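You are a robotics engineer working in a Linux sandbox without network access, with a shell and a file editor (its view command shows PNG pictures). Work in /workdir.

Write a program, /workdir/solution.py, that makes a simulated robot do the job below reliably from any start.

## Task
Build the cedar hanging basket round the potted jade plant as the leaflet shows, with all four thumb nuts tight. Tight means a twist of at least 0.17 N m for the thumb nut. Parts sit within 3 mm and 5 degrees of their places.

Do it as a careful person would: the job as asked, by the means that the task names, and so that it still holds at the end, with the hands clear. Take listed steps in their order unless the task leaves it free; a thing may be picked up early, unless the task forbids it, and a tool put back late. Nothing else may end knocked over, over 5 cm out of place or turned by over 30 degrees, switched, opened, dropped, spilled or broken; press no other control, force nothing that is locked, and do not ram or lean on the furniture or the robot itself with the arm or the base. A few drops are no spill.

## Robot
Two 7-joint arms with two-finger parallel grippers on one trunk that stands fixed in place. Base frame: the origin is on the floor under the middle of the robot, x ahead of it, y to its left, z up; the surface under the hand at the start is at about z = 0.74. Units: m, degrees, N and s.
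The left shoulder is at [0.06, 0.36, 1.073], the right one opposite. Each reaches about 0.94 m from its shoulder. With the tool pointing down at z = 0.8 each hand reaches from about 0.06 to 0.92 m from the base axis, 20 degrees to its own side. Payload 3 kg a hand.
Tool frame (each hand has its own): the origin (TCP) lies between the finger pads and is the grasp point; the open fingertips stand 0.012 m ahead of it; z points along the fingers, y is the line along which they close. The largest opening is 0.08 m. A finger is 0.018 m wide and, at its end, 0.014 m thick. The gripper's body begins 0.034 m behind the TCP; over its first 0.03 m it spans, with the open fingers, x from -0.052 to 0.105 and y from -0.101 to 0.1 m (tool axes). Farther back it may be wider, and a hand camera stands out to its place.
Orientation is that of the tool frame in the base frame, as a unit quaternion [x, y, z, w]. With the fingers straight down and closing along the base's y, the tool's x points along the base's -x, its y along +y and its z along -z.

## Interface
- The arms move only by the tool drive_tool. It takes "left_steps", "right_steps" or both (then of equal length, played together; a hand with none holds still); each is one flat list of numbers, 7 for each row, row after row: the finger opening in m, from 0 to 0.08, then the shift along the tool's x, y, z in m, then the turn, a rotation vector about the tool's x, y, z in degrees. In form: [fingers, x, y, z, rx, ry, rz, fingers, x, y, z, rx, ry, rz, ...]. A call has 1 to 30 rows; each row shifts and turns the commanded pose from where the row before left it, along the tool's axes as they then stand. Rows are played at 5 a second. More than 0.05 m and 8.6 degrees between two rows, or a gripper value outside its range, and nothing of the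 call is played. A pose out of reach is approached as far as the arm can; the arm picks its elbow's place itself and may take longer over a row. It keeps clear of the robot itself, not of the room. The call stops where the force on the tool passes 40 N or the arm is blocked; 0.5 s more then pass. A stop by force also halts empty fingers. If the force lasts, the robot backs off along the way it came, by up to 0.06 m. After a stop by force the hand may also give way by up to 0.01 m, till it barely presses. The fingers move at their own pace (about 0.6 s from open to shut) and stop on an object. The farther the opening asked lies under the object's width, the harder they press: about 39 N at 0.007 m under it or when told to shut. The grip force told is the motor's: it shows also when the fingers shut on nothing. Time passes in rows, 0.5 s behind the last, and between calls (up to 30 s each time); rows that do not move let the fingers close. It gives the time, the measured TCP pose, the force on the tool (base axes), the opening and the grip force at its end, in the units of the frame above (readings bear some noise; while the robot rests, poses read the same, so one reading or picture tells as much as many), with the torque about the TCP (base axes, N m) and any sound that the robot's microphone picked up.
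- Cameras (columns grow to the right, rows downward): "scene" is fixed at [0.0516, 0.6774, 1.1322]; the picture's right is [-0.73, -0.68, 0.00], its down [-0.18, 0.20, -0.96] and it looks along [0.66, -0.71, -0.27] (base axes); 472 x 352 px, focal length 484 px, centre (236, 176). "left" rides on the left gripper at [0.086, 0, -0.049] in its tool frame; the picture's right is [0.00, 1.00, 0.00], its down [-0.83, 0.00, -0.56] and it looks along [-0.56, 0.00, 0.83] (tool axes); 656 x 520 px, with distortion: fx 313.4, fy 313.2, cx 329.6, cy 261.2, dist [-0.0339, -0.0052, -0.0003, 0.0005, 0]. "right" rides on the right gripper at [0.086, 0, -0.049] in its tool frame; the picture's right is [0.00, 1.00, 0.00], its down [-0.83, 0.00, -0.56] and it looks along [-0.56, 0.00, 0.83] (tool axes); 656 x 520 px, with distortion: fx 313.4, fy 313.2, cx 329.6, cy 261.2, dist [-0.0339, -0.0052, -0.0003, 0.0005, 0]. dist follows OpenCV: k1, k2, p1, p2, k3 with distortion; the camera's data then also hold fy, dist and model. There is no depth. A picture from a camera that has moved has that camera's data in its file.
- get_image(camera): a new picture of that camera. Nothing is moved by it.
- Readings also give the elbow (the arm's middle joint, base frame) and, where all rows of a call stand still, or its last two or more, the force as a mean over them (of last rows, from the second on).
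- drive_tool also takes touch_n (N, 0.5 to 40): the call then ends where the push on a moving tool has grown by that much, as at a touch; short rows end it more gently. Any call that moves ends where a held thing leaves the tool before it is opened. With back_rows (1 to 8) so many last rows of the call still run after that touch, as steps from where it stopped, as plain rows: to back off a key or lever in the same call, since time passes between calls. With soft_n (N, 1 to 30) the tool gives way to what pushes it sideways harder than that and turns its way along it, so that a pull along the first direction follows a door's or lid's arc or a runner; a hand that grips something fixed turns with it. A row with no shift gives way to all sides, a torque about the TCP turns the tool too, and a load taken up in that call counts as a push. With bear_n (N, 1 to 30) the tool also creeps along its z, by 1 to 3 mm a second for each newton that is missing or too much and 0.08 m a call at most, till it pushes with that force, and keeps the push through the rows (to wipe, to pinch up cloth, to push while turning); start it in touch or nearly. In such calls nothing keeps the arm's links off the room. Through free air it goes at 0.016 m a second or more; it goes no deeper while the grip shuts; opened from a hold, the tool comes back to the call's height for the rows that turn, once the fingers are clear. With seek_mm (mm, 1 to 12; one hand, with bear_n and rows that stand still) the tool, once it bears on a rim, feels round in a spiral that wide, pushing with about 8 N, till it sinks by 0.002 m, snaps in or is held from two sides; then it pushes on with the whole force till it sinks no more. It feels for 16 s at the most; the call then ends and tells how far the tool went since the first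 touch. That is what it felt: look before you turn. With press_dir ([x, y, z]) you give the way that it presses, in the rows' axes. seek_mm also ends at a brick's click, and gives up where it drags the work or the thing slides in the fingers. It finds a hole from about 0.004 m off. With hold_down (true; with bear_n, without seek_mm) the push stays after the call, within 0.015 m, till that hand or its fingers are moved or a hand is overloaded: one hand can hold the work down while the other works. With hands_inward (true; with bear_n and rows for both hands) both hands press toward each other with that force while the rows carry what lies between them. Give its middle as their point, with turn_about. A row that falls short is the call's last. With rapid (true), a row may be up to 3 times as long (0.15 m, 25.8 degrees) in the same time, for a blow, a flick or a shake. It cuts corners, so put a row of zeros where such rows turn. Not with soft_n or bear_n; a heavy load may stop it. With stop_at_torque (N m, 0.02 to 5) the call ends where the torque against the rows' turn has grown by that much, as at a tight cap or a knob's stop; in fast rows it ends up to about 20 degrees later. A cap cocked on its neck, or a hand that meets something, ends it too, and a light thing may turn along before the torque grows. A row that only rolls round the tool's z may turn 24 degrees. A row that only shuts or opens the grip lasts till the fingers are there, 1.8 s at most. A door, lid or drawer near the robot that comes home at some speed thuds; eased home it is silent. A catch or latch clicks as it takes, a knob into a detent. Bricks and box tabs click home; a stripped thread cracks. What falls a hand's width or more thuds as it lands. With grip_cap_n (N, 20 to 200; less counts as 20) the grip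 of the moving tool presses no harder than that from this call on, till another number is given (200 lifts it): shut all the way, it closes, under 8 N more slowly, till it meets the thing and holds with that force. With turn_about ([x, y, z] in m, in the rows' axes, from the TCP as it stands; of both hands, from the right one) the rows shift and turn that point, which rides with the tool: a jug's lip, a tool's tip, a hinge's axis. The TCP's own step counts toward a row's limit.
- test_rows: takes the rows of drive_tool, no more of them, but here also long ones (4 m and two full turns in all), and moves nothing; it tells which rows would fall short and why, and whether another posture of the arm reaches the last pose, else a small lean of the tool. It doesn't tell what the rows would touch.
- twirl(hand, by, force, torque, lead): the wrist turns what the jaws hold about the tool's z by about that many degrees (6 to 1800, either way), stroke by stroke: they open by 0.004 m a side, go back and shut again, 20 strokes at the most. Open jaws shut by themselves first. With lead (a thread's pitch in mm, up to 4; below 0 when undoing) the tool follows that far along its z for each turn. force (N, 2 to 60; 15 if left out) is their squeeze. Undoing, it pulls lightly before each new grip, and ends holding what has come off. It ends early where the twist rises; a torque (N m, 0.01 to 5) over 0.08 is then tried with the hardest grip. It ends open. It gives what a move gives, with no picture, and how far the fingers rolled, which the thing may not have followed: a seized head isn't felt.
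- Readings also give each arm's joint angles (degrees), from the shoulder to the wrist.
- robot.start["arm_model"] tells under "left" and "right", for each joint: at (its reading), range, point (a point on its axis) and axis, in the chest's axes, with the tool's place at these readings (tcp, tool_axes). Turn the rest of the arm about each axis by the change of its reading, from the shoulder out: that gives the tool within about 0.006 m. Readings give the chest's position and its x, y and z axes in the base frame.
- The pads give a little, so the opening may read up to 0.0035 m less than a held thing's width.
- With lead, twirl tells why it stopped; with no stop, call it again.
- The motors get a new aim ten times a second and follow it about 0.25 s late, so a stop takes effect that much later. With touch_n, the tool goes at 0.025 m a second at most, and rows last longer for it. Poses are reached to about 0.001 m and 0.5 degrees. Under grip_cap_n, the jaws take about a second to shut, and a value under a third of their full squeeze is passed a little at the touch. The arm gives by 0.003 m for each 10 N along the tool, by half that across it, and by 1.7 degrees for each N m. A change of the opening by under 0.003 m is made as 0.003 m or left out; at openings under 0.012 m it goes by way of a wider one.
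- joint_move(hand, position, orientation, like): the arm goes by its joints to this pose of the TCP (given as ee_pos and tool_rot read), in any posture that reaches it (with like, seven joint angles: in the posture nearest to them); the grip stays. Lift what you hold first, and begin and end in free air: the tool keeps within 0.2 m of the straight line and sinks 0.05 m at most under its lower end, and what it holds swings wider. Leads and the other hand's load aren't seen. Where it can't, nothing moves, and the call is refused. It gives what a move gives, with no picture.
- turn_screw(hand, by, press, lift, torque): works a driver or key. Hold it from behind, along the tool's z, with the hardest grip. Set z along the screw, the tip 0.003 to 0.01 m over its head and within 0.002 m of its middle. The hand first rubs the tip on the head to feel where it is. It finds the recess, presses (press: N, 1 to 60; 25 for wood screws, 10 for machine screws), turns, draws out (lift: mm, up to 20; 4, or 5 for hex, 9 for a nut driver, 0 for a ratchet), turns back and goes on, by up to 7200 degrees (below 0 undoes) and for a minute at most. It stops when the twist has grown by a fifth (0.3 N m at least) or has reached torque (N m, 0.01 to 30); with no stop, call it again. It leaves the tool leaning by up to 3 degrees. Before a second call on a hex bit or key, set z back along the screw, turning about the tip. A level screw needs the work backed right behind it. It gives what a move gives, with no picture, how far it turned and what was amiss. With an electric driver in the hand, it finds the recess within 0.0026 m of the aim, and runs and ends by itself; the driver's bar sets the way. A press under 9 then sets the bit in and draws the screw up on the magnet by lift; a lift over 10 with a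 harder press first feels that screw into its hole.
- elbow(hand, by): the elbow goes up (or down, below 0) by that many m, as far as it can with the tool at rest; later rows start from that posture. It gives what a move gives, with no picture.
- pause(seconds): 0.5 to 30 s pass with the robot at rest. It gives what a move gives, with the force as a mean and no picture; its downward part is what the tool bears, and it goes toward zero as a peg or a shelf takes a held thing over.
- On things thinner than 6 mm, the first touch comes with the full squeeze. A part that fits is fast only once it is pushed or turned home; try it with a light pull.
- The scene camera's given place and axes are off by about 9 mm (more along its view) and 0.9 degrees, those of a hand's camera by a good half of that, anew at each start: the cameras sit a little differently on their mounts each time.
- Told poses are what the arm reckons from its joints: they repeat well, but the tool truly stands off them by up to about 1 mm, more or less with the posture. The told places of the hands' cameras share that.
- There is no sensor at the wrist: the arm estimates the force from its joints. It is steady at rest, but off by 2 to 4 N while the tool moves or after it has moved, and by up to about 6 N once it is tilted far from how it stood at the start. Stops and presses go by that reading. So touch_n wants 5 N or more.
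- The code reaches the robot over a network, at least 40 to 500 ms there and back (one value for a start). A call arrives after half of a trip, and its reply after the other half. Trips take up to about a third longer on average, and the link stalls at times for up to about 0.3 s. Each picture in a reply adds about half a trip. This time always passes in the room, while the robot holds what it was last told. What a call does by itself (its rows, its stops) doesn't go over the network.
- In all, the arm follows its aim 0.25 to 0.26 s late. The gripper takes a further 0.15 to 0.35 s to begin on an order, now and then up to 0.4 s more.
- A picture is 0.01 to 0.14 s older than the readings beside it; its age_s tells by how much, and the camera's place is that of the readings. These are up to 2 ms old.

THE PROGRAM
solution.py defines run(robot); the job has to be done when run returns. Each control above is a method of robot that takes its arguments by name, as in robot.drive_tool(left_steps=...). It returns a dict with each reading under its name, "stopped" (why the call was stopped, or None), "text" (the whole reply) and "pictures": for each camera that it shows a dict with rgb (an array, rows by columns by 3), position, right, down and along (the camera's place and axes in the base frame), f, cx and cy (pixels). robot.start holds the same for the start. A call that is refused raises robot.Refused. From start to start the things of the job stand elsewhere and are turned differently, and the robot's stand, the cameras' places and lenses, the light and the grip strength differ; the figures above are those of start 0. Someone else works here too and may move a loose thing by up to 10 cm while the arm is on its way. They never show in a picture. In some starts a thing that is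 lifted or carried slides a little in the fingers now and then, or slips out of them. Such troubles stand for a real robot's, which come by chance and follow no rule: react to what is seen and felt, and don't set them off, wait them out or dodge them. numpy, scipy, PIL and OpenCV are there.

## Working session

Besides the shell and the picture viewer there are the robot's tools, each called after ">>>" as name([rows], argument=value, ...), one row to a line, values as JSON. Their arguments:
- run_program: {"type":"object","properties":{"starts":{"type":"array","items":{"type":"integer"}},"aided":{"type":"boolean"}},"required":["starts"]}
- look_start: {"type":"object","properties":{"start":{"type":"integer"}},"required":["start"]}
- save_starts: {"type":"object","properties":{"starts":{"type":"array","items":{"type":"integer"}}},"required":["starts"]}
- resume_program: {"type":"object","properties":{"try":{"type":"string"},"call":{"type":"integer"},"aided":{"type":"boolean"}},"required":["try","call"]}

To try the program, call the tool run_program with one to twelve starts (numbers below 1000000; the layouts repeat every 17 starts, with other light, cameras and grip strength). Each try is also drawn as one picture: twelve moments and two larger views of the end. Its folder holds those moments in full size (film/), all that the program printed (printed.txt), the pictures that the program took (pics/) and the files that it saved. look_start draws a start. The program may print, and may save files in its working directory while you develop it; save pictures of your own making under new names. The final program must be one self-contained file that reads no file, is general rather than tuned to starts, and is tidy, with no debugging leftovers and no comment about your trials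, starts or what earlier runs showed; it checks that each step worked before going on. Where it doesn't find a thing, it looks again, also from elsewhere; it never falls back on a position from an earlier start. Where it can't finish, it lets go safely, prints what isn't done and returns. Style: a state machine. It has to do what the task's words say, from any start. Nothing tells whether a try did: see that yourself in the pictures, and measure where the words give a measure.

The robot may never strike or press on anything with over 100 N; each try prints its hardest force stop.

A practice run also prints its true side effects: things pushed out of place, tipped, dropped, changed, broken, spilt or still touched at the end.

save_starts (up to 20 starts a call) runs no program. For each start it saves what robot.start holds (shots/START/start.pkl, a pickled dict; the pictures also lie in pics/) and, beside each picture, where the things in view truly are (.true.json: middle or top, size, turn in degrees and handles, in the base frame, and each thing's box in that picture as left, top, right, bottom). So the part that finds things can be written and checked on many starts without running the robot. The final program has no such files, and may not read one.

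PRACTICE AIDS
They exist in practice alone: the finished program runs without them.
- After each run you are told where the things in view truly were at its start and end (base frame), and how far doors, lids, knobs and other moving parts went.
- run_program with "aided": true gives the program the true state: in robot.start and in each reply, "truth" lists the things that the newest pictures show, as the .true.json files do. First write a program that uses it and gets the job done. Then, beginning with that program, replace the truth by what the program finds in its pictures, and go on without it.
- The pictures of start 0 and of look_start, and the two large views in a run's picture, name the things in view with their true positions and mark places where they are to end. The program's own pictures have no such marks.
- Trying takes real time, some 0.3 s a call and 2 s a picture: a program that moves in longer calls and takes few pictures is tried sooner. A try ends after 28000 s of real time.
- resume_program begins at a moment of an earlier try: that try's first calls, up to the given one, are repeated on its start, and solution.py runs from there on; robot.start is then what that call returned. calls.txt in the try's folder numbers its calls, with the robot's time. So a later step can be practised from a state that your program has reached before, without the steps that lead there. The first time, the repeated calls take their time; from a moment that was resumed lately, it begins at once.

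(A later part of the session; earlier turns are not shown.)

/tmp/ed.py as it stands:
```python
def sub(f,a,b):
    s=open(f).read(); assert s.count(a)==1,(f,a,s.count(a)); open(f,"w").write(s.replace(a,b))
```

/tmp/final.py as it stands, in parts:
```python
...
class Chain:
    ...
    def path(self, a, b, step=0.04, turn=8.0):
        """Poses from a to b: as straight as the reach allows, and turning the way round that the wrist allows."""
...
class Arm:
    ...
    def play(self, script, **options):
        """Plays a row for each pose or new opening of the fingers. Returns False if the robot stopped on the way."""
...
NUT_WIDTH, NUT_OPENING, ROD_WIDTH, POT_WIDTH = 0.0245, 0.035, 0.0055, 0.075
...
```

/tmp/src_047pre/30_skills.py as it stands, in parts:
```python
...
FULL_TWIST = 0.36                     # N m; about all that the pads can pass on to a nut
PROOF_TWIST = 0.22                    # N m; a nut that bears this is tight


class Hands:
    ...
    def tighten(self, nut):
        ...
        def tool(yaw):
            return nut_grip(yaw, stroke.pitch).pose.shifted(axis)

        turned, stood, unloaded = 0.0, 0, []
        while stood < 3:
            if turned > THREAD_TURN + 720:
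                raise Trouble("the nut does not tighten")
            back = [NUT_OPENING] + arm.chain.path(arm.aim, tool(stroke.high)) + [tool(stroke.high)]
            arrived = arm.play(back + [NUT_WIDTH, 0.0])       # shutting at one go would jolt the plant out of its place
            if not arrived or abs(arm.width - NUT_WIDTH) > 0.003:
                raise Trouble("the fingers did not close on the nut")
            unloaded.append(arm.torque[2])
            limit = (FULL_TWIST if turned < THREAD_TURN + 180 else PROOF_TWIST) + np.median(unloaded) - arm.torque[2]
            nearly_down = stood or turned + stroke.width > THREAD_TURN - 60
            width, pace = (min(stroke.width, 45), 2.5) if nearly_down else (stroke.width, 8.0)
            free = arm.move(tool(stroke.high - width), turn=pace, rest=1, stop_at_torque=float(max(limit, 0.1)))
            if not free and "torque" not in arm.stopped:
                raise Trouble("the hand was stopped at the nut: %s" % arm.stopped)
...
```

```bash
cd /workdir; cat /tmp/t11.py; cat /tmp/t13.py; cat src/x_opt.py; cat src/20_arm.py
```

```text
import sys; sys.path.insert(0,'/workdir')
from devw import *
import glob, re
for d in sorted(sum([glob.glob('/workdir/runs/%s*'%a) for a in sys.argv[1:]],[])):
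    L=open(d+'/log.txt').read().split('\n')
    W=restore(sorted(glob.glob(d+'/s*.pkl'))[-1]); plant=next(t for t in W.things if t.shape is PLANT)
    print(d[-4:],'placed',np.round(1000*(W.floor.pose.R@plant.place.p)[:2],1))
    T=[k for k,l in enumerate(L) if 'TIGHTEN' in l]
    for k in T:
        e=next(j for j in range(k,len(L)) if 'STATE' in L[j])
        ns=[int(l.split()[2]) for l in L[k:e] if re.search(r' look \d+',l)]
        views=load_run(d,[ns[0],ns[-1]]); out=[]; fls=[]
        calls=sum(l.split()[1]=='.' for l in L[k:e])
        for v in views:
            fl=next(t for t in v.world if t.shape is FLOOR); pl=next(t for t in v.world if t.shape is PLANT)
            fit(fl,[v],v.world,KNOWN,(0.008,0.004,0.002,0.0015),riders=fl.slats(v.world))
            seen=Thing(PLANT,pl.pose); r=fit(seen,[v],[t for t in v.world if t is not pl],(0.003,0.003,0.0001,0,0,0),(0.004,0.002,0.0015))
            out.append((1000*(seen.pose.p-fl.pose.p)[:2],r)); fls.append(fl.pose)
        nut=np.array(re.findall(r'-?\d\.\d+',L[k].split('TIGHTEN')[1]),float)
        print('  ',views[0].hand[0],np.round(100*(nut-fls[0].p)[:2]),'tilt %.0f'%(180-views[0].tool.tilt),'calls',calls,'plant',np.round(out[0][0],1),'%.2f/%d'%out[0][1],'->',np.round(out[1][0],1),'%.2f/%d'%out[1][1],' d',np.round(out[1][0]-out[0][0],1),' floor d',np.round(1000*(fls[1].p-fls[0].p)[:2],1),'%.1f'%(fls[1].yaw-fls[0].yaw))
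import sys; sys.path.insert(0,"/workdir")
src=open('/workdir/t_d6.py').read().split('for d in sorted')[0]; exec(src)
for d in sys.argv[1:]:
    d=glob.glob('/workdir/runs/%s*'%d)[0]; L=open(d+"/log.txt").read().split("\n"); tag=None; print(d); seq=[]
    for l in L:
        w=l.split()
        if len(w)>1 and w[1]=="SHOT": tag=(w[0],' '.join(w[2:]))
        if len(w)>1 and w[1]=="look" and tag: seq.append((tag,d+"/v%03d.pkl"%int(w[2])))
    v0=load_view(seq[0][1]); i0=grey(seq[0][1]); fl=next(t for t in v0.world if t.shape is FLOOR); c=fl.pose.p
    g=np.mgrid[-.1:.1:.001,-.1:.1:.001].reshape(2,-1).T
    soil=fl.pose(np.c_[g,np.full(len(g),0.012+0.088)][np.hypot(*g.T)<0.046])
    m=(np.abs(np.abs(g[:,1])-0.08)<0.012); top=fl.pose(np.c_[g,np.full(len(g),STACK_TOP)][m]); m=(np.abs(np.abs(g[:,0])-0.08)<0.012)&(np.abs(g[:,1])<0.06); top=np.vstack([top,fl.pose(np.c_[g,np.full(len(g),STACK_TOP-0.02)][m])])
    a=b=np.zeros(3); res={}
    for tag,f in seq:
        im=grey(f); b=track(v0,i0,None,im,top,c,b+1e-3); a=track(v0,i0,None,im,soil,c,a+1e-3); res.setdefault(tag,[]).append(a[:2]-b[:2])
    last=np.zeros(2)
    for k,v in res.items():
        m=np.mean(v,0); print('  %-16s'%k[1],np.round(m,2),'d',np.round(m-last,2),np.round(np.ptp(v,axis=0),2)); last=m
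MOST_TROUBLES = 10


# ---------------------------------------------------------------- arms

class Trouble(Exception):
    """A step did not work; the state machine looks again and retries."""


class Surprise(Trouble):
    """A part lies otherwise than was thought; it has been measured, and the step is planned anew."""


Posture = namedtuple("Posture", "spare elbow bend roll wrist")
ELBOW_BACK = 0.05                     # the elbows stay out of the space behind the robot, which no camera shows


class Chain:
    """Reach and wrist range of one arm, from the model that the robot tells; the other hand rests at `neighbour`."""

    def __init__(self, model, chest, neighbour):
        self.neighbour = neighbour
        points = chest(np.array(model["point"], float))
        axes = unit(np.array(model["axis"], float)) @ chest.R.T
        tool = chest @ Pose(model["tcp"], np.array(model["tool_axes"], float).T)
        self.joints, self.tool = list(zip(points, axes, model["at"])), tool
        self.shoulder = points[1]
        self.upper = np.linalg.norm(points[3] - points[1])
        self.fore = np.linalg.norm(points[5] - points[3])
        self.kink = np.arccos(abs(axes[4] @ unit(points[5] - points[3])))
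        wrist = tool.inverse()(points[5])
        self.length, self.crank = -wrist[2], np.linalg.norm(wrist[:2])
        self.sense = np.sign(axes[6] @ tool.R[:, 2])
        self.zero = model["at"][6] + self.sense * bearing(wrist)
        self.bend_range, self.roll_range = np.array(model["range"][5:], float)

    def forward(self, angles):
        """The tool's pose at these angles of the joints, and how it changes with each of them."""
        frame, lines = Pose(np.zeros(3)), []
        for (point, axis, zero), angle in zip(self.joints, angles):
            lines.append((frame(point), frame.R @ axis))
            turn = rotation(np.radians(angle - zero) * axis)
            frame = frame @ Pose(point - turn @ point, turn)
        tool = frame @ self.tool
        return tool, np.array([np.r_[cross(axis, tool.p - point), axis] for point, axis in lines]).T

    def follow(self, angles, pose):
        """The angles for a pose that differ least from the given ones: that is how the robot picks them."""
        for _ in range(2):
            tool, rates = self.forward(angles)
            angles = angles + np.degrees(np.linalg.pinv(rates) @ tool.twist_to(pose))
        return angles

    def unwound(self, angles):
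        """Angles for the same pose of the tool, with the upper arm's roll a step nearer to zero."""
        idle = np.linalg.svd(self.forward(angles)[1])[2][-1]
        return angles - idle * np.clip(angles[2] / idle[2], -25, 25)

    def reach_to(self, wrist):
        """With the elbow up: the distance to the wrist, how far ahead the elbow is, and the forearm's direction."""
        x, y, z = wrist - self.shoulder
        out, span = math.hypot(x, y), math.hypot(x, y, z)
        dip = math.acos(min((span ** 2 + self.fore ** 2 - self.upper ** 2) / (2 * span * self.fore), 1))
        slope = math.atan2(z, out) - dip - self.kink
        forearm = np.array([x, y, out * math.tan(slope)]) * math.cos(slope) / out
        return span, out - self.fore * math.cos(slope + self.kink), forearm

    def posture(self, pose):
        """Spare reach, how far ahead the elbow is, the last two joints' angles, and the wrist's frame."""
        z = pose.R[:, 2]
        flange = pose.p - self.length * z
        ahead = unit(cross(z, cross(UP, flange - self.shoulder)))
        aside, forearm = cross(z, ahead), self.reach_to(flange - self.crank * ahead)[2]
        bend = math.degrees(math.asin(forearm @ ahead))
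        # A sideways lean swings the wrist round.
        outward = unit(max(forearm @ ahead + 0.15, 0.2) * ahead + (forearm @ aside) * aside)
        wrist = flange - self.crank * outward
        span, elbow, forearm = self.reach_to(wrist)
        hinge = cross(z, outward) * np.sign(self.shoulder[1])
        back = unit(forearm @ hinge * hinge - forearm)
        middle = self.roll_range.mean()
        return Posture(spare=min(self.upper + self.fore - span, span - 0.2), elbow=elbow, bend=bend,
                       roll=middle + wrap(self.zero - self.sense * bearing(-outward @ pose.R) - middle),
                       wrist=Pose(wrist, np.stack([back, cross(hinge, back), hinge], 1)))

    def reaches(self, pose, spare=0.012, play=12.0):
        """Whether the arm takes a pose with ease. A wrist bent back throws the elbow out, so only a far reach may have it."""
        posture = self.posture(pose)
        least_bend = self.bend_range[0] + play if posture.elbow > 0.22 and pose.tilt < 152 else 0.0
        return (min(posture.spare, posture.elbow + ELBOW_BACK) >= spare and posture.bend >= least_bend
                and self.roll_range[0] + play <= posture.roll <= self.roll_range[1] - play
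                and all(np.hypot(*(p - self.neighbour)[:2]) > 0.26 + spare for p in (pose.p, posture.wrist.p)))

    def within(self, pose, spare=0.008):
        """The pose itself, or drawn toward the shoulder if it lies too far out."""
        inward = at_height(self.shoulder - pose.p, 0)
        for _ in range(4 * (inward @ inward > 0.25)):
            lack = spare - self.posture(pose).spare
            if lack <= 0:
                break
            pose = pose.shifted((lack + 0.001) * unit(inward))
        return pose

    def straightened(self, pose):
        """The corners by which a pose is come to and left: one with the fingers straight down if the wrist is bent back."""
        return [self.within(Pose(pose.p, tool_axes(pose.yaw + 180)), 0.015)] if self.posture(pose).bend < 0 else []

    def path(self, a, b, step=0.04, turn=8.0):
        """Poses from a to b: as straight as the reach allows, and turning the way round that the wrist allows."""
        swing = b.R @ a.R.T
        yaw = np.degrees(np.arctan2(swing[1, 0] - swing[0, 1], swing[0, 0] + swing[1, 1]))
        wanted = (wrap(bearing(b.p - self.shoulder) - bearing(a.p - self.shoulder))
                  - self.sense * (self.posture(b).roll - self.posture(a).roll))
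        if a.gap(b)[1] > 20:
            yaw = wanted + wrap(yaw - wanted)
        lean = rotvec(spin("z", -yaw) @ swing)
        angle = np.hypot(yaw, np.degrees(np.linalg.norm(lean)))
        n = int(max(1, np.ceil(np.linalg.norm(b.p - a.p) / step), np.ceil(angle / turn)))
        way = [Pose(a.p + (b.p - a.p) * t, spin("z", yaw * t) @ rotation(lean * t) @ a.R) for t in np.arange(1, n) / n]
        poses = [a]
        for pose in [self.within(pose) for pose in way] + [b]:
            last, parts = poses[-1], int(np.linalg.norm(pose.p - poses[-1].p) / (step + 0.005)) + 1
            poses += [last.nudged(last.twist_to(pose) * (i + 1) / parts) for i in range(parts)]
        return poses[1:]


class Arm:
    """One arm: its readings, its commanded pose, its gripper and its camera."""

    def __init__(self, robot, name):
        self.robot, self.name = robot, name
        self.side = 1.0 if name == "left" else -1.0
        start = robot.start
        chest = Pose(start["chest position"], np.array(start["chest axes"], float).T)
        self.parking = Pose([0.54, 0.5 * self.side, 1.14], DOWN)
        self.chain = Chain(start["arm_model"][name], chest, self.parking.p * (1, -1, 1))
        self.read(start)
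        self.aim = self.pose
        self.opening = min(self.width, OPEN)
        self.lens = Lens(start["pictures"][name], self.pose)
        self.load = None

    def read(self, reply):
        own = self.name + "_"
        self.pose = Pose(reply[own + "ee_pos"], Rotation.from_quat(reply[own + "tool_rot"]).as_matrix())
        self.torque = np.array(reply[own + "torque"], float)
        self.width = reply[own + "grip_width"]
        self.angles = np.array(reply[own + "joint angles"], float)
        self.stopped = reply["stopped"]

    def play(self, script, **options):
        """Plays a row for each pose or new opening of the fingers. Returns False if the robot stopped on the way."""
        for first in range(0, len(script), 30):
            rows, last = [], self.aim
            for entry in script[first:first + 30]:
                pose, self.opening = (entry, self.opening) if isinstance(entry, Pose) else (last, entry)
                step = last.inverse() @ pose
                shift, turn = np.round(step.p, 4), np.round(np.degrees(rotvec(step.R)), 2)
                rows += [self.opening, *shift, *turn]
                last = last @ Pose(shift, rotation(np.radians(turn)))
            self.read(self.robot.drive_tool(**{self.name + "_steps": [float(v) for v in rows]}, **options))
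            self.aim = self.pose if self.stopped else last
            if self.stopped:
                return False
        return True

    def way(self, goals, step=0.04, turn=8.0):
        """Poses straight from goal to goal, with a still one at each corner."""
        poses = []
        for last, goal in zip((self.aim,) + goals, goals):
            if last.gap(goal)[0] > 1e-4 or last.gap(goal)[1] > 0.02:
                poses += poses[-1:] + self.chain.path(last, goal, step, turn)
        return poses

    def move(self, *goals, step=0.04, turn=8.0, rest=0, **options):
        return self.play(self.way(goals, step, turn) + [goals[-1]] * rest, **options)

    def go(self, *goals, **options):
        """Moves through free air and comes to rest."""
        self.move(*goals, rest=3, **options)
        self.arrive(goals[-1])

    def arrive(self, goal):
        if self.stopped:
            raise Trouble("the %s hand was stopped: %s" % (self.name, self.stopped))
        self.aim = self.pose
        if self.pose.gap(goal)[0] > 0.012:
            raise Trouble("the %s hand fell short" % self.name)

    def unwind(self):
        """The upper arm winds up as the hand moves about, which swings the elbow out.
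        This turns it back, unless the forearm winds up instead."""
        for _ in range(4):
            like = self.chain.unwound(self.angles)
            if abs(self.angles[2]) < 10 or abs(like[4]) > max(60, abs(self.angles[4])):
                break
            try:
                self.read(self.robot.joint_move(hand=self.name, position=self.pose.p.tolist(), like=like.tolist(),
                                                orientation=Rotation.from_matrix(self.pose.R).as_quat().tolist()))
            except self.robot.Refused:
                break
            self.aim = self.pose

    def cruise(self, *goals):
        """Goes a long way, with stops to unwind wherever they are needed."""
        way = self.way(goals)
        while way:
            self.unwind()
            angles, count = self.angles, 0
            while count < len(way) and abs(angles[2] - self.angles[2]) < 15:
                angles, count = self.chain.follow(angles, way[count]), count + 1
            self.play(way[:count] + [way[count - 1]] * 3)
            self.arrive(way[count - 1])
            way = way[count:]

    def jaws(self, opening):
        self.play([opening] * 2)

    def look(self):
        picture = self.robot.get_image(camera=self.name)["pictures"][self.name]
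        view = View(picture, self.pose, self.width, self.lens)
        self.pose = view.tool
        return view
```

```bash
cd /workdir; cat src/40_job.py; cat src/10_core.py | head -60; cat src/x_log.py
```

```text
# ---------------------------------------------------------------- the job

# Where each hand looks from to take stock: x, y, z, yaw and pitch of the tool.
SURVEY = {"left": [(0.48, 0.16, 1.05, 0, 25), (0.62, 0.15, 1.06, 0, 10), (0.58, 0.10, 1.03, 55, 0), (0.58, 0.10, 1.03, 0, -5),
                   (0.58, 0.10, 1.03, -70, 0), (0.60, 0.10, 1.03, -130, 10), (0.68, 0.10, 1.03, -185, 0),
                   (0.74, 0.12, 1.08, -180, 25)],
          "right": [(0.50, -0.32, 1.05, 0, 25), (0.62, -0.42, 1.08, 0, 10), (0.66, -0.52, 1.08, 50, 10),
                    (0.72, -0.25, 1.08, -55, 10), (0.58, -0.08, 1.03, -55, 0), (0.58, -0.08, 1.03, 0, -5),
                    (0.58, -0.04, 1.03, 70, 0), (0.60, -0.04, 1.03, 130, 10), (0.68, -0.04, 1.03, 185, 0),
                    (0.74, -0.32, 1.08, 170, 25)]}
NOMINAL_LEVEL = 0.74
MOST_TROUBLES = 25
MOST_SEARCHES = 5
MOST_STEPS = 200


class State(Enum):
    SURVEY = "find the parts"
    UPRIGHT = "turn fallen parts the right way up"
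    SITE = "bring the basket's floor within reach"
    SLATS = "stack the slats"
    PLANT = "set the plant in the ring"
    HANGER = "put the hanger on the rods"
    NUTS = "put the nuts on and tighten them"
    CHECK = "check the basket"
    RECOVER = "free the hands"
    STOP = "stand clear"
    DONE = "done"


class Job:
    """The state machine. Each state is a method of its name that returns the next state."""

    def __init__(self, robot):
        self.robot = robot
        self.arms = [Arm(robot, name) for name in HANDS]
        self.world = self.hands = None
        self.troubles, self.searches, self.astray = 0, 0, []

    def run(self, state=State.SURVEY):
        steps = 0
        while state is not State.DONE:
            steps += 1
            state = State.STOP if steps > MOST_STEPS else state
            try:
                state = getattr(self, state.name.lower())()
            except (Trouble, self.robot.Refused) as trouble:
                print("Trouble (%s): %s" % (state.value, trouble))
                self.troubles += 1
                if state is State.STOP or self.troubles >= MOST_TROUBLES or self.searches >= MOST_SEARCHES:
                    state = State.DONE if state is State.STOP else State.STOP
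                else:
                    state = State.UPRIGHT if isinstance(trouble, Surprise) else State.RECOVER

    def look_round(self, arm):
        """One hand's views of the table; after each trouble from slightly other places."""
        lift = max([thing.cloud[:, 2].max() - 0.99 for thing in self.world.things] + [0.0]) if self.world else 0.0
        aside = min(0.015 * self.troubles, 0.04) * heading(137.5 * self.troubles)
        poses = [arm.chain.within(Pose(aside + (x, y, z + lift), tool_axes(yaw, pitch)))
                 for x, y, z, yaw, pitch in SURVEY[arm.name]]
        views = []
        arm.opening = OPEN
        for pose in poses:
            if self.world:
                self.hands.travel(arm, pose)
            else:
                arm.cruise(pose)
            views.append(arm.look())
        return views

    def survey(self):
        views, levels = [], []
        for arm, other in zip(self.arms, self.arms[::-1]):
            if not self.world:
                other.cruise(Pose(at_height(other.pose.p, 1.12), other.pose.R), other.parking)
                arm.go(Pose(at_height(arm.pose.p, 1.08), arm.pose.R))
            own = self.look_round(arm)
            levels.append(self.world.level if self.world else calibrate(arm.lens, own, NOMINAL_LEVEL))
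            views += own
        if None in levels:
            raise Trouble("the cameras could not be calibrated")
        finder = Finder(views, float(np.mean(levels)))
        things = finder.kit(self.world.things if self.world else [])
        missing = [shape.name for shape in KIT if lacking(shape, things)]
        self.searches = self.searches + 1 if missing else 0
        if missing:
            raise Trouble("not found: " + ", ".join(missing))
        if self.world:
            self.world.things = things
            for thing in sorted(things, key=lambda thing: thing.pose.p[2]):
                if thing.loose and thing.shape is not PLANT:      # these views tell the plant's yaw too roughly
                    self.world.settle(thing)
        else:
            self.world = World(self.arms, finder.level, things, *finder.surroundings(things))
            self.hands = Hands(self.world)
        return State.UPRIGHT

    def upright(self):
        things = self.world.things
        fallen = list(filter(self.world.perched, things)) or [thing for thing in things if not thing.upright]
        if not fallen:
            return State.SITE
        self.hands.perform(self.world.toward_upright(fallen[0]))
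        return State.UPRIGHT

    def site(self):
        move = self.world.toward_site()
        if move is None:
            return State.SLATS
        self.hands.perform(move)
        return State.SITE

    def build(self, shape, state, following):
        """One move toward building in all parts of a kind."""
        if not self.world.loose(shape):
            return following
        move, direct = self.world.toward(self.world.loose(shape), self.world.seat_goals(shape))
        (self.hands.build_in if direct else self.hands.perform)(move)
        return state

    def slats(self):
        return self.build(SLAT, State.SLATS, State.PLANT)

    def plant(self):
        return self.build(PLANT, State.PLANT, State.HANGER)

    def hanger(self):
        return self.build(HANGER, State.HANGER, State.NUTS)

    def nuts(self):
        world = self.world
        slack = [nut for nut in world.built(NUT) if nut not in world.tight]
        if slack:
            self.hands.tighten(slack[0])
        elif world.loose(NUT):
            move, direct = world.toward(world.loose(NUT), world.nut_goals(*world.next_rod()))
            (self.hands.start_nut if direct else self.hands.perform)(move)
        else:
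            return State.CHECK
        return State.NUTS

    def check(self):
        world = self.world
        views = [self.hands.overview(arm) for arm in self.arms]
        self.hands.locate(world.floor, views, KNOWN)
        self.astray = [part for part in world.built() if not world.stays(part, views)]
        return State.STOP

    def recover(self):
        for arm in self.arms if self.world else []:
            self.hands.free(arm)
        return State.SURVEY

    def stop(self):
        for lack in self.lacks():
            print("Not done:", lack)
        for arm in self.arms if self.world else []:
            if arm.load or arm.opening == 0:
                self.hands.free(arm)
            self.hands.park(arm)
        return State.DONE

    def lacks(self):
        if not self.world:
            return ["the parts were not found, so nothing is built"]
        counts = [(len(self.world.loose(shape)), shape.name, "not built in") for shape in SEATS]
        counts.append((KIT[NUT] - len(self.world.tight), NUT.name, "not tight"))
        counts += [(1, part.shape.name, "not seen in its place") for part in self.astray]
        return ["%d x %s %s" % count for count in counts if count[0]]


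def run(robot):
    Job(robot).run()
"""Builds the cedar hanging basket round the potted jade plant.

The hands' cameras are calibrated on the holes in the parts, and each part is found by fitting its known form to the
pictures. The basket's floor is drawn within reach of both arms. Then come, in the leaflet's order, three layers of
slats, the plant, the hanger and the four thumb nuts. `Job` is the state machine, `World` plans and `Hands` act.
After any trouble the hands are freed, everything is looked for anew, and the work goes on from what is found.

Units are m, degrees, N and s; poses are in the robot's base frame unless it says otherwise.
"""
import math
from collections import namedtuple
from enum import Enum
from functools import lru_cache
from itertools import islice, product

import cv2
import numpy as np
from scipy import ndimage
from scipy.optimize import least_squares
from scipy.sparse.csgraph import dijkstra
from scipy.spatial.transform import Rotation

HANDS = ("left", "right")
UP = np.array([0.0, 0.0, 1.0])
DOWN = np.diag([-1.0, 1.0, -1.0])     # tool axes: fingers down, camera on the robot's side
OPEN = 0.08


# ---------------------------------------------------------------- poses

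def spin(axis, degrees):
    """Rotation matrix about the x, y or z axis."""
    c, s = np.cos(np.radians(degrees)), np.sin(np.radians(degrees))
    i, j = {"x": (1, 2), "y": (2, 0), "z": (0, 1)}[axis]
    R = np.eye(3)
    R[i, i], R[i, j], R[j, i], R[j, j] = c, -s, s, c
    return R


def rotation(vector):
    return cv2.Rodrigues(np.asarray(vector, float).reshape(3, 1))[0]


def rotvec(R):
    return Rotation.from_matrix(R).as_rotvec()


def wrap(degrees, period=360.0):
    return (degrees + period / 2) % period - period / 2


def bearing(v):
    return float(np.degrees(np.arctan2(v[1], v[0])))


def heading(degrees):
    return spin("z", degrees)[:, 0]


def unit(v):


import pickle, time, builtins, os, copy, traceback
_LOG = open("log.txt", "w")
_CLOCK = [0.0]; _CALLS = [0]; _JOB = []; _TRUTH = [None]
def log(*a):
    _LOG.write("%7.1f " % _CLOCK[0] + " ".join(str(x) for x in a) + "\n"); _LOG.flush()
np.set_printoptions(precision=4, suppress=True, linewidth=200)
_read, _fit, _locate, _watch = Arm.read, fit, Hands.locate, Hands.watch
_COUNT = [0]
_NAMES = {"floor": "basket floor", "slat": "cedar slat", "plant": "potted jade plant", "hanger": "basket hanger", "nut": "thumb nut"}
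def _look2(self):
    r = self.robot.get_image(camera=self.name)
    v = View(r["pictures"][self.name], self.pose, self.width, self.lens)
    _COUNT[0] += 1; v.number = _COUNT[0]; _TRUTH[0] = r.get("truth")
    pic = dict(r["pictures"][self.name]); pic["rgb"] = cv2.imencode(".png", pic["rgb"], [cv2.IMWRITE_PNG_COMPRESSION, 1])[1]
    l = self.lens; told = self.pose; self.pose = v.tool
    W = _JOB[0].world if _JOB else None
    world = [(t.shape.name, t.pose.p, t.pose.R) for t in W.things] if W else []
    held = [i for i, t in enumerate(W.things) if t is self.load] if W else []
    pickle.dump(dict(hand=self.name, picture=pic, p=told.p, R=told.R, width=self.width, truth=r.get("truth"), clock=_CLOCK[0], world=world, held=held,
                     lens=(l.mount.p, l.mount.R, l.told_axes, l.balance)), open("v%03d.pkl" % _COUNT[0], "wb"))
    log("  look", _COUNT[0], self.name)
    return v
def _read2(self, reply):
    _read(self, reply); _CLOCK[0] = reply["clock"]
    extra = {k: v for k, v in reply.items() if not k.startswith(("left", "right", "chest")) and k not in ("stops so far", "text", "pictures", "truth", "clock", "stopped", "arm_model", "scene")}
    log("    .", _CALLS[0], self.name[0], self.pose.p, "yaw %.1f tilt %.1f" % (wrap(self.pose.yaw + 180), 180 - self.pose.tilt), "F", np.array(reply[self.name + "_contact_force"]), "Tz %.2f" % self.torque[2], "w", self.width, "g%.0f" % reply[self.name + "_gripper_force"],
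        "q", np.round(reply[self.name + '_joint angles']).astype(int), "el %.2f" % ((np.array(reply[self.name + "_elbow"]) - self.chain.shoulder) @ heading(bearing(self.chain.posture(self.pose).wrist.p - self.chain.shoulder) + 90)), "STOP " + str(self.stopped) if self.stopped else "", extra or "",
        {k: v for k, v in reply.items() if "short" in k} or "")
def truth_of(thing):
    T = [t for t in (_TRUTH[0] or []) if t["name"] == _NAMES[thing.shape.name]]
    if not T: return ""
    t = min(T, key=lambda t: np.linalg.norm(thing.middle - t["centre"]))
    return "ERR %s yaw %.1f tilt %.1f/%s" % (np.round(1000 * (thing.middle - t["centre"]), 1), wrap(thing.pose.yaw - t["yaw"], 180), thing.pose.tilt, t["tilt"])
_QUIET = [False]
def fit(thing, views, *a, **k):
    before = thing.pose; r = _fit(thing, views, *a, **k)
    if not _QUIET[0]:
        t = before.twist_to(thing.pose)
        log("      fit", thing.shape.name, "held" if k.get("frame") else [v.number for v in views], "%.2f/%d" % r, "by", np.round(1000 * t[:3], 1), np.round(np.degrees(t[3:]), 1), truth_of(thing))
    return r
Arm.look, Arm.read = _look2, _read2
def _traced(cls, name, show=lambda *a, **k: "", after=None):
    old = getattr(cls, name)
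    def new(self, *a, **k):
        log(name.upper(), show(*a, **k)); r = old(self, *a, **k)
        if after: log("  ->", name, after(r))
        return r
    setattr(cls, name, new)
def _say(m): return "%s %s %s %s yaw %.0f -> %s yaw %.0f open %.3f" % (m.arm.name, m.grip.use.name, m.thing.shape.name, m.thing.pose.p, m.thing.pose.yaw, m.goal.p, m.goal.yaw, m.grip.opening)
for _n in ("perform", "build_in", "start_nut"): _traced(Hands, _n, _say)
_traced(Hands, "line_up", after=lambda r: np.round(1000 * r, 2))
_traced(Hands, "tighten", lambda nut: nut.pose.p)
_traced(Hands, "put_away")
_SHAPES = {s.name: s for s in KIT}
def _dump(job, state):
    W = job.world
    if not W or any(a.load for a in job.arms): return
    pickle.dump(dict(state=state, level=W.level, free=np.packbits(W.free), fixed=W.fixed.astype(np.float32), goal=W.goal and (W.goal.p, W.goal.R), troubles=job.troubles,
                     things=[(t.shape.name, t.place.p, t.place.R, t.base is not None, t in W.tight) for t in W.things],
                     arms=[(a.pose.p, a.pose.R, a.opening, a.lens.mount.p, a.lens.mount.R, a.lens.told_axes, a.lens.balance) for a in job.arms], start=job.start),
                open("s%04d.pkl" % _CALLS[0], "wb"))
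def _stated(name):
    old = getattr(Job, name)
    def new(self):
        log("STATE", name, "call", _CALLS[0]); _dump(self, name.upper()); _QUIET[0] = name == "survey"; t = time.process_time()
        try: return old(self)
        except (Trouble, self.robot.Refused) as e:
            log("TROUBLE", e, "|", " ".join("%s:%d" % (f.name, f.lineno) for f in traceback.extract_tb(e.__traceback__)[1:] if f.name != "new")); raise
        finally:
            if name == "survey" and self.world:
                for x in self.world.things: log("      ", x.shape.name, x.pose.p, "%.0f %.0f" % (x.pose.yaw, x.pose.tilt), "built" if x.base else "")
    setattr(Job, name, new)
for _s in State:
    if _s is not State.DONE: _stated(_s.name.lower())
class _Counted:
    def __init__(self, robot): self._r = robot
    def __getattr__(self, name):
        x = getattr(self._r, name)
        if name in ("start", "Refused"): return x
        def call(*a, **k):
            _CALLS[0] += 1
            return x(*a, **k)
        return call
def restore(robot, path):
    d = pickle.load(open(path, "rb")); now = robot.start
    class R:
        start = d["start"]
    job = Job(R); job.robot = robot; job.start = d["start"]; job.troubles = d["troubles"]
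    for a, (p, R_, o, mp, mR, ta, b) in zip(job.arms, d["arms"]):
        a.robot = robot; a.angles = np.array(now[a.name + "_joint angles"], float); a.aim = a.pose = Pose(p, R_); a.opening = a.width = o; a.lens.mount = Pose(mp, mR); a.lens.told_axes = ta; a.lens.balance = b
    things = [Thing(_SHAPES[n], Pose(p, R_)) for n, p, R_, _, _ in d["things"]]
    W = job.world = World(job.arms, d["level"], things, np.unpackbits(d["free"])[:GRID[..., 0].size].reshape(GRID.shape[:2]) > 0, d["fixed"].astype(float))
    for t, x in zip(things, d["things"]):
        t.base = W.floor if x[3] else None
        if x[4]: W.tight.append(t)
    W.goal = d["goal"] and Pose(*d["goal"]); job.hands = Hands(W)
    return job, State[d["state"]]
RESUME = None; EXPERIMENT = None
def run(robot):
    robot = _Counted(robot)
    if RESUME:
        job, state = restore(robot, RESUME); _CALLS[0] = int(RESUME[-8:-4])
    else:
        job, state = Job(robot), State.SURVEY
        job.start = {k: v for k, v in robot.start.items() if k not in ("truth", "pictures")}
        job.start["pictures"] = {h: {k: v for k, v in robot.start["pictures"][h].items() if k != "rgb"} for h in HANDS}
    _JOB.append(job)
    try: EXPERIMENT(job, state) if EXPERIMENT else job.run(state)
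    finally: log("END cpu %.0f" % time.process_time())
```

```bash
cd /workdir; python3 - <<'E'
import sys; sys.path.insert(0,'/tmp')
from ed import sub
sub('src/30_skills.py','''            arrived = arm.play(back + [NUT_WIDTH, 0.0])       # shutting at one go would jolt the plant out of its place
''','''            arrived = arm.play(back + GENTLE_SHUT)
''')
sub('src/30_skills.py','''PROOF_TWIST = 0.22                    # N m; a nut that bears this is tight
''','''PROOF_TWIST = 0.22                    # N m; a nut that bears this is tight
GENTLE_SHUT = [0.029, 0.0255, 0.0]    # openings; shutting on a nut at one go would jolt the plant out of its place
''')
E
./mk.sh src/x_opt.py; cat /tmp/t10.py; python3 /tmp/t10.py 047
```

```text
import sys; sys.path.insert(0,'/workdir')
from devw import *
import glob, re
for d in sorted(glob.glob('/workdir/runs/%s_start*'%sys.argv[1])):
    L=open(d+'/log.txt').read().split('\n')
    S=sorted(glob.glob(d+'/s*.pkl'))
    W=restore(S[-1]); plant=next(t for t in W.things if t.shape is PLANT)
    if plant.loose: continue
    i=max(k for k,l in enumerate(L) if 'STATE check' in l)
    ns=[int(l.split()[2]) for l in L[i:] if re.search(r' look \d+',l)]
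    views=load_run(d,ns)
    first=W.floor.pose.R@plant.place.p
    out=[]
    for vs in ([views[0]],[views[1]],views):
        fl=Thing(FLOOR,W.floor.pose); old=W.floor.pose
        fit(W.floor,vs,W.things,KNOWN,(0.003,0.0015))
        seen=Thing(PLANT,plant.pose); r=fit(seen,vs,[t for t in W.things if t is not plant],KNOWN,(0.004,0.002,0.0015))
        out.append('%s %.2f/%d'%(np.round(1000*(seen.pose.p-W.floor.pose.p)[:2],1),*r)); W.floor.pose=old
    print(d[-4:],'placed',np.round(1000*first[:2],1),'end',' | '.join(out))
4006 placed [1.  0.5] end [ 2.1 -1. ] 0.80/55 | [3.  0.6] 0.87/54 | [ 2.1 -0.1] 0.77/109
4007 placed [-0.1  1. ] end [ 1.4 -1.3] 0.73/55 | [1.6 1.8] 0.69/55 | [1.5 0.6] 0.64/109
4008 placed [0.2 0.2] end [ 3.4 -1.3] 0.67/54 | [3.2 1.8] 0.75/55 | [3.6 0. ] 0.68/111
4009 placed [-0.   0.7] end [-1.2 -1.1] 0.75/55 | [-0.7  0.9] 0.86/56 | [-0.8 -0.1] 0.72/109
4010 placed [-0.3  0.2] end [ 1.8 -2. ] 0.80/55 | [1.3 0.7] 0.67/55 | [ 1.3 -1.2] 0.62/110
4011 placed [ 1.  -0.3] end [ 2.8 -2.9] 0.60/53 | [3.1 0.2] 0.76/55 | [ 2.9 -0.9] 0.63/110
4012 placed [0.5 0.9] end [ 1.9 -1.8] 0.76/55 | [3.5 0.8] 0.72/46 | [ 2.3 -1.3] 0.74/101
4013 placed [ 0.8 -0.7] end [ 3.1 -3.2] 0.80/54 | [ 3.4 -0.8] 0.77/56 | [ 3.1 -2.2] 0.73/110
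4014 placed [0.7 0.4] end [ 3.  -1.6] 0.70/56 | [ 2.1 -2.2] 0.55/55 | [ 2.7 -2.5] 0.79/112
4017 placed [0.  0.3] end [ 2.8 -1.2] 0.78/55 | [3.3 0.6] 0.82/57 | [ 2.9 -0.4] 0.72/112
```

>>> run_program(starts=[5010,5011,5012,5013,5014])

```text
start 5010: the program ran to its end; ended at 1653 s after 693 calls; force stops 0; side effects: none; picture: runs/048_start5010/film.png
truly, at the start (base frame, m): basket floor middle [0.75, -0.13, 0.793], turned -90.0 degrees; cedar slat middle [0.592, 0.176, 0.75], turned -89.0 degrees; cedar slat middle [0.46, 0.184, 0.75], turned -62.0 degrees; cedar slat middle [0.594, 0.016, 0.75], turned -2.0 degrees; cedar slat middle [0.73, 0.148, 0.75], turned -81.0 degrees; cedar slat middle [0.794, 0.133, 0.75], turned -89.0 degrees; cedar slat middle [0.849, 0.168, 0.75], turned -84.0 degrees; potted jade plant middle [0.536, -0.237, 0.818], turned -34.0 degrees; basket hanger middle [0.752, -0.417, 0.862], turned 9.0 degrees; thumb nut middle [0.675, 0.202, 0.748], turned 10.0 degrees; thumb nut middle [0.6, -0.052, 0.748], turned -22.0 degrees; thumb nut middle [0.43, -0.304, 0.748], turned 157.0 degrees; thumb nut middle [0.797, -0.274, 0.748], turned 30.0 degrees; young elephant ear middle [0.59, 0.461, 0.872], turned 0.0 degrees; young money tree middle [0.705, 0.46, 0.856], turned 0.0 degrees; nursery pack middle [0.705, 0.47, 0.777], turned -90.0 degrees
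truly, at the end (base frame, m): basket floor middle [0.528, -0.138, 0.793], turned -95.0 degrees; cedar slat middle [0.536, -0.058, 0.802], turned -5.0 degrees; cedar slat middle [0.608, -0.145, 0.782], turned -95.0 degrees; cedar slat middle [0.449, -0.13, 0.782], turned -95.0 degrees; cedar slat middle [0.521, -0.217, 0.802], turned 175.0 degrees; cedar slat middle [0.448, -0.131, 0.822], turned -95.0 degrees; cedar slat middle [0.607, -0.144, 0.822], turned 85.0 degrees; potted jade plant middle [0.527, -0.14, 0.83], turned -95.0 degrees; basket hanger middle [0.528, -0.138, 0.953], turned 85.0 degrees; thumb nut middle [0.456, -0.051, 0.843], turned -27.0 degrees; thumb nut middle [0.615, -0.065, 0.843], turned -52.0 degrees; thumb nut middle [0.6, -0.225, 0.843], turned 138.0 degrees; thumb nut middle [0.441, -0.21, 0.843], turned -2.0 degrees; moss pole middle [0.645, 0.588, 0.857], turned -90.0 degrees; young elephant ear middle [0.59, 0.461, 0.872], turned 0.0 degrees; young money tree middle [0.705, 0.46, 0.856], turned 0.0 degrees

start 5011: the program ran to its end; ended at 2492 s after 935 calls; force stops 0; side effects: none; picture: runs/048_start5011/film.png
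truly, at the start (base frame, m): basket floor middle [0.724, -0.097, 0.793], turned 88.0 degrees; cedar slat middle [0.461, 0.159, 0.75], turned -138.0 degrees; cedar slat middle [0.617, 0.169, 0.75], turned -94.0 degrees; cedar slat middle [0.675, 0.21, 0.75], turned -100.0 degrees; cedar slat middle [0.743, 0.158, 0.75], turned -90.0 degrees; cedar slat middle [0.791, 0.129, 0.75], turned -87.0 degrees; cedar slat middle [0.843, 0.122, 0.75], turned -90.0 degrees; potted jade plant middle [0.489, -0.395, 0.818], turned -113.0 degrees; basket hanger middle [0.747, -0.452, 0.862], turned 90.0 degrees; thumb nut middle [0.575, -0.104, 0.748], turned 52.0 degrees; thumb nut middle [0.447, -0.022, 0.748], turned -161.0 degrees; thumb nut middle [0.514, -0.158, 0.748], turned -90.0 degrees; thumb nut middle [0.652, -0.24, 0.748], turned 134.0 degrees; young elephant ear middle [0.59, 0.461, 0.872], turned 0.0 degrees; young money tree middle [0.705, 0.46, 0.856], turned 0.0 degrees; nursery pack middle [0.705, 0.47, 0.777], turned -90.0 degrees
truly, at the end (base frame, m): basket floor middle [0.527, -0.077, 0.793], turned 87.0 degrees; cedar slat middle [0.447, -0.073, 0.782], turned 87.0 degrees; cedar slat middle [0.608, -0.081, 0.782], turned -93.0 degrees; cedar slat middle [0.532, 0.002, 0.802], turned 177.0 degrees; cedar slat middle [0.523, -0.157, 0.802], turned 177.0 degrees; cedar slat middle [0.607, -0.081, 0.822], turned -93.0 degrees; cedar slat middle [0.448, -0.073, 0.822], turned 87.0 degrees; potted jade plant middle [0.528, -0.079, 0.83], turned -92.0 degrees; basket hanger middle [0.528, -0.078, 0.953], turned 87.0 degrees; thumb nut middle [0.611, -0.001, 0.843], turned 3.0 degrees; thumb nut middle [0.452, 0.007, 0.843], turned -149.0 degrees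; thumb nut middle [0.443, -0.153, 0.843], turned -138.0 degrees; thumb nut middle [0.603, -0.161, 0.843], turned 98.0 degrees; nursery pack middle [0.705, 0.47, 0.777], turned -90.0 degrees
Trouble (stack the slats): the left hand was stopped: stopped in row 4 (left hand): the held thing left the tool; the commanded pose is now the measured one
Trouble (set the plant in the ring): the right hand was stopped: stopped in row 5 (right hand): the held thing left the tool; the commanded pose is now the measured one

start 5012: the program ran to its end; ended at 2018 s after 785 calls; force stops 0; side effects: none; picture: runs/048_start5012/film.png
truly, at the start (base frame, m): basket floor middle [0.737, -0.085, 0.793], turned -88.0 degrees; cedar slat middle [0.42, 0.218, 0.75], turned -137.0 degrees; cedar slat middle [0.598, 0.003, 0.75], turned 91.0 degrees; cedar slat middle [0.681, 0.156, 0.75], turned -88.0 degrees; cedar slat middle [0.726, 0.22, 0.75], turned -89.0 degrees; cedar slat middle [0.778, 0.145, 0.75], turned -95.0 degrees; cedar slat middle [0.848, 0.143, 0.75], turned -87.0 degrees; potted jade plant middle [0.491, -0.201, 0.818], turned 76.0 degrees; basket hanger middle [0.768, -0.384, 0.862], turned -128.0 degrees; thumb nut middle [0.538, -0.062, 0.748], turned -152.0 degrees; thumb nut middle [0.502, -0.003, 0.748], turned 31.0 degrees; thumb nut middle [0.461, 0.06, 0.748], turned -80.0 degrees; thumb nut middle [0.454, 0.003, 0.748], turned 167.0 degrees; young elephant ear middle [0.59, 0.511, 0.872], turned 0.0 degrees; young money tree middle [0.705, 0.51, 0.856], turned 0.0 degrees; nursery pack middle [0.705, 0.52, 0.777], turned -90.0 degrees
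truly, at the end (base frame, m): basket floor middle [0.539, -0.09, 0.793], turned -98.0 degrees; cedar slat middle [0.551, -0.011, 0.802], turned 172.0 degrees; cedar slat middle [0.46, -0.079, 0.782], turned 82.0 degrees; cedar slat middle [0.618, -0.101, 0.782], turned -98.0 degrees; cedar slat middle [0.527, -0.169, 0.802], turned 172.0 degrees; cedar slat middle [0.46, -0.079, 0.822], turned -98.0 degrees; cedar slat middle [0.619, -0.102, 0.822], turned 82.0 degrees; potted jade plant middle [0.54, -0.09, 0.83], turned 82.0 degrees; basket hanger middle [0.538, -0.091, 0.953], turned -98.0 degrees; thumb nut middle [0.471, 0.0, 0.843], turned -142.0 degrees; thumb nut middle [0.606, -0.181, 0.843], turned -15.0 degrees; thumb nut middle [0.63, -0.023, 0.843], turned -138.0 degrees; thumb nut middle [0.448, -0.158, 0.843], turned 173.0 degrees; young elephant ear middle [0.59, 0.511, 0.872], turned 0.0 degrees; young money tree middle [0.705, 0.51, 0.856], turned 0.0 degrees; nursery pack middle [0.705, 0.52, 0.777], turned -90.0 degrees
Trouble (bring the basket's floor within reach): the nut is not where it should be

start 5013: the program ran to its end; ended at 3133 s after 1291 calls; force stops 0; side effects: none; picture: runs/048_start5013/film.png
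truly, at the start (base frame, m): basket floor middle [0.8, -0.18, 0.793], turned -90.0 degrees; cedar slat middle [0.619, 0.099, 0.75], turned -98.0 degrees; cedar slat middle [0.711, 0.086, 0.75], turned -87.0 degrees; cedar slat middle [0.483, -0.029, 0.75], turned 136.0 degrees; cedar slat middle [0.772, 0.118, 0.75], turned -92.0 degrees; cedar slat middle [0.836, 0.088, 0.75], turned -95.0 degrees; cedar slat middle [0.886, 0.085, 0.75], turned -91.0 degrees; potted jade plant middle [0.521, -0.238, 0.818], turned -47.0 degrees; basket hanger middle [0.792, -0.499, 0.862], turned 103.0 degrees; thumb nut middle [0.642, -0.13, 0.748], turned 27.0 degrees; thumb nut middle [0.696, -0.345, 0.748], turned 121.0 degrees; thumb nut middle [0.597, -0.393, 0.748], turned 103.0 degrees; thumb nut middle [0.635, -0.253, 0.748], turned -3.0 degrees; young elephant ear middle [0.64, 0.411, 0.872], turned 0.0 degrees
truly, at the end (base frame, m): basket floor middle [0.549, -0.138, 0.793], turned -101.0 degrees; cedar slat middle [0.628, -0.153, 0.782], turned -101.0 degrees; cedar slat middle [0.564, -0.059, 0.802], turned -11.0 degrees; cedar slat middle [0.471, -0.122, 0.782], turned 79.0 degrees; cedar slat middle [0.534, -0.216, 0.802], turned -11.0 degrees; cedar slat middle [0.471, -0.123, 0.822], turned -101.0 degrees; cedar slat middle [0.628, -0.153, 0.822], turned -101.0 degrees; potted jade plant middle [0.548, -0.139, 0.83], turned -100.0 degrees; basket hanger middle [0.549, -0.139, 0.953], turned 79.0 degrees; thumb nut middle [0.486, -0.044, 0.843], turned -53.0 degrees; thumb nut middle [0.643, -0.075, 0.843], turned 84.0 degrees; thumb nut middle [0.455, -0.201, 0.843], turned 83.0 degrees; thumb nut middle [0.612, -0.232, 0.843], turned -35.0 degrees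; young elephant ear middle [0.64, 0.411, 0.872], turned 0.0 degrees; cane block middle [0.665, 0.538, 0.759], turned -90.0 degrees; young money tree middle [0.755, 0.41, 0.856], turned 0.0 degrees
Trouble (bring the basket's floor within reach): the plant is not where it should be
Trouble (bring the basket's floor within reach): the right hand was stopped: stopped in row 7 (right hand): the held thing left the tool; the commanded pose is now the measured one
Trouble (stack the slats): the left hand was stopped: stopped in row 7 (left hand): the held thing left the tool; the commanded pose is now the measured one
Trouble (stack the slats): the slat does not sit in its seat
Trouble (stack the slats): the left hand was stopped: stopped in row 6 (left hand): the held thing left the tool; the commanded pose is now the measured one
Trouble (stack the slats): the left hand was stopped: stopped in row 8 (left hand): the held thing left the tool; the commanded pose is now the measured one
Trouble (stack the slats): the left hand was stopped: stopped in row 7 (left hand): the held thing left the tool; the commanded pose is now the measured one
Trouble (put the nuts on and tighten them): the nut does not sit on its rod

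start 5014: the program ran to its end; ended at 1947 s after 868 calls; force stops 0; side effects: none; picture: runs/048_start5014/film.png
truly, at the start (base frame, m): basket floor middle [0.756, -0.065, 0.793], turned -87.0 degrees; cedar slat middle [0.472, 0.238, 0.75], turned 38.0 degrees; cedar slat middle [0.621, 0.198, 0.75], turned -85.0 degrees; cedar slat middle [0.681, 0.212, 0.75], turned -96.0 degrees; cedar slat middle [0.731, 0.185, 0.75], turned -88.0 degrees; cedar slat middle [0.77, 0.294, 0.75], turned 92.0 degrees; cedar slat middle [0.844, 0.191, 0.75], turned -82.0 degrees; potted jade plant middle [0.46, -0.141, 0.818], turned -51.0 degrees; basket hanger middle [0.783, -0.342, 0.862], turned -176.0 degrees; thumb nut middle [0.596, -0.03, 0.748], turned 135.0 degrees; thumb nut middle [0.617, 0.028, 0.748], turned -106.0 degrees; thumb nut middle [0.524, -0.025, 0.748], turned -17.0 degrees; thumb nut middle [0.544, -0.251, 0.748], turned -113.0 degrees; young elephant ear middle [0.59, 0.511, 0.872], turned 0.0 degrees; young money tree middle [0.705, 0.51, 0.856], turned 0.0 degrees
truly, at the end (base frame, m): basket floor middle [0.544, -0.05, 0.793], turned -103.0 degrees; cedar slat middle [0.561, 0.028, 0.802], turned -13.0 degrees; cedar slat middle [0.466, -0.033, 0.782], turned -102.0 degrees; cedar slat middle [0.527, -0.127, 0.802], turned 167.0 degrees; cedar slat middle [0.622, -0.067, 0.782], turned -103.0 degrees; cedar slat middle [0.622, -0.067, 0.822], turned 78.0 degrees; cedar slat middle [0.466, -0.033, 0.822], turned -103.0 degrees; potted jade plant middle [0.544, -0.052, 0.83], turned -100.0 degrees; basket hanger middle [0.544, -0.051, 0.953], turned -103.0 degrees; thumb nut middle [0.483, 0.046, 0.843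], turned 134.0 degrees; thumb nut middle [0.448, -0.11, 0.843], turned -143.0 degrees; thumb nut middle [0.639, 0.011, 0.843], turned -74.0 degrees; thumb nut middle [0.604, -0.145, 0.843], turned -136.0 degrees; young elephant ear middle [0.59, 0.511, 0.872], turned 0.0 degrees; young money tree middle [0.705, 0.51, 0.856], turned 0.0 degrees; nursery pack middle [0.705, 0.52, 0.777], turned -90.0 degrees
Trouble (bring the basket's floor within reach): the left hand was stopped: stopped in row 8 (left hand): the held thing left the tool; the commanded pose is now the measured one
Trouble (stack the slats): the slat has slid in the hand
```

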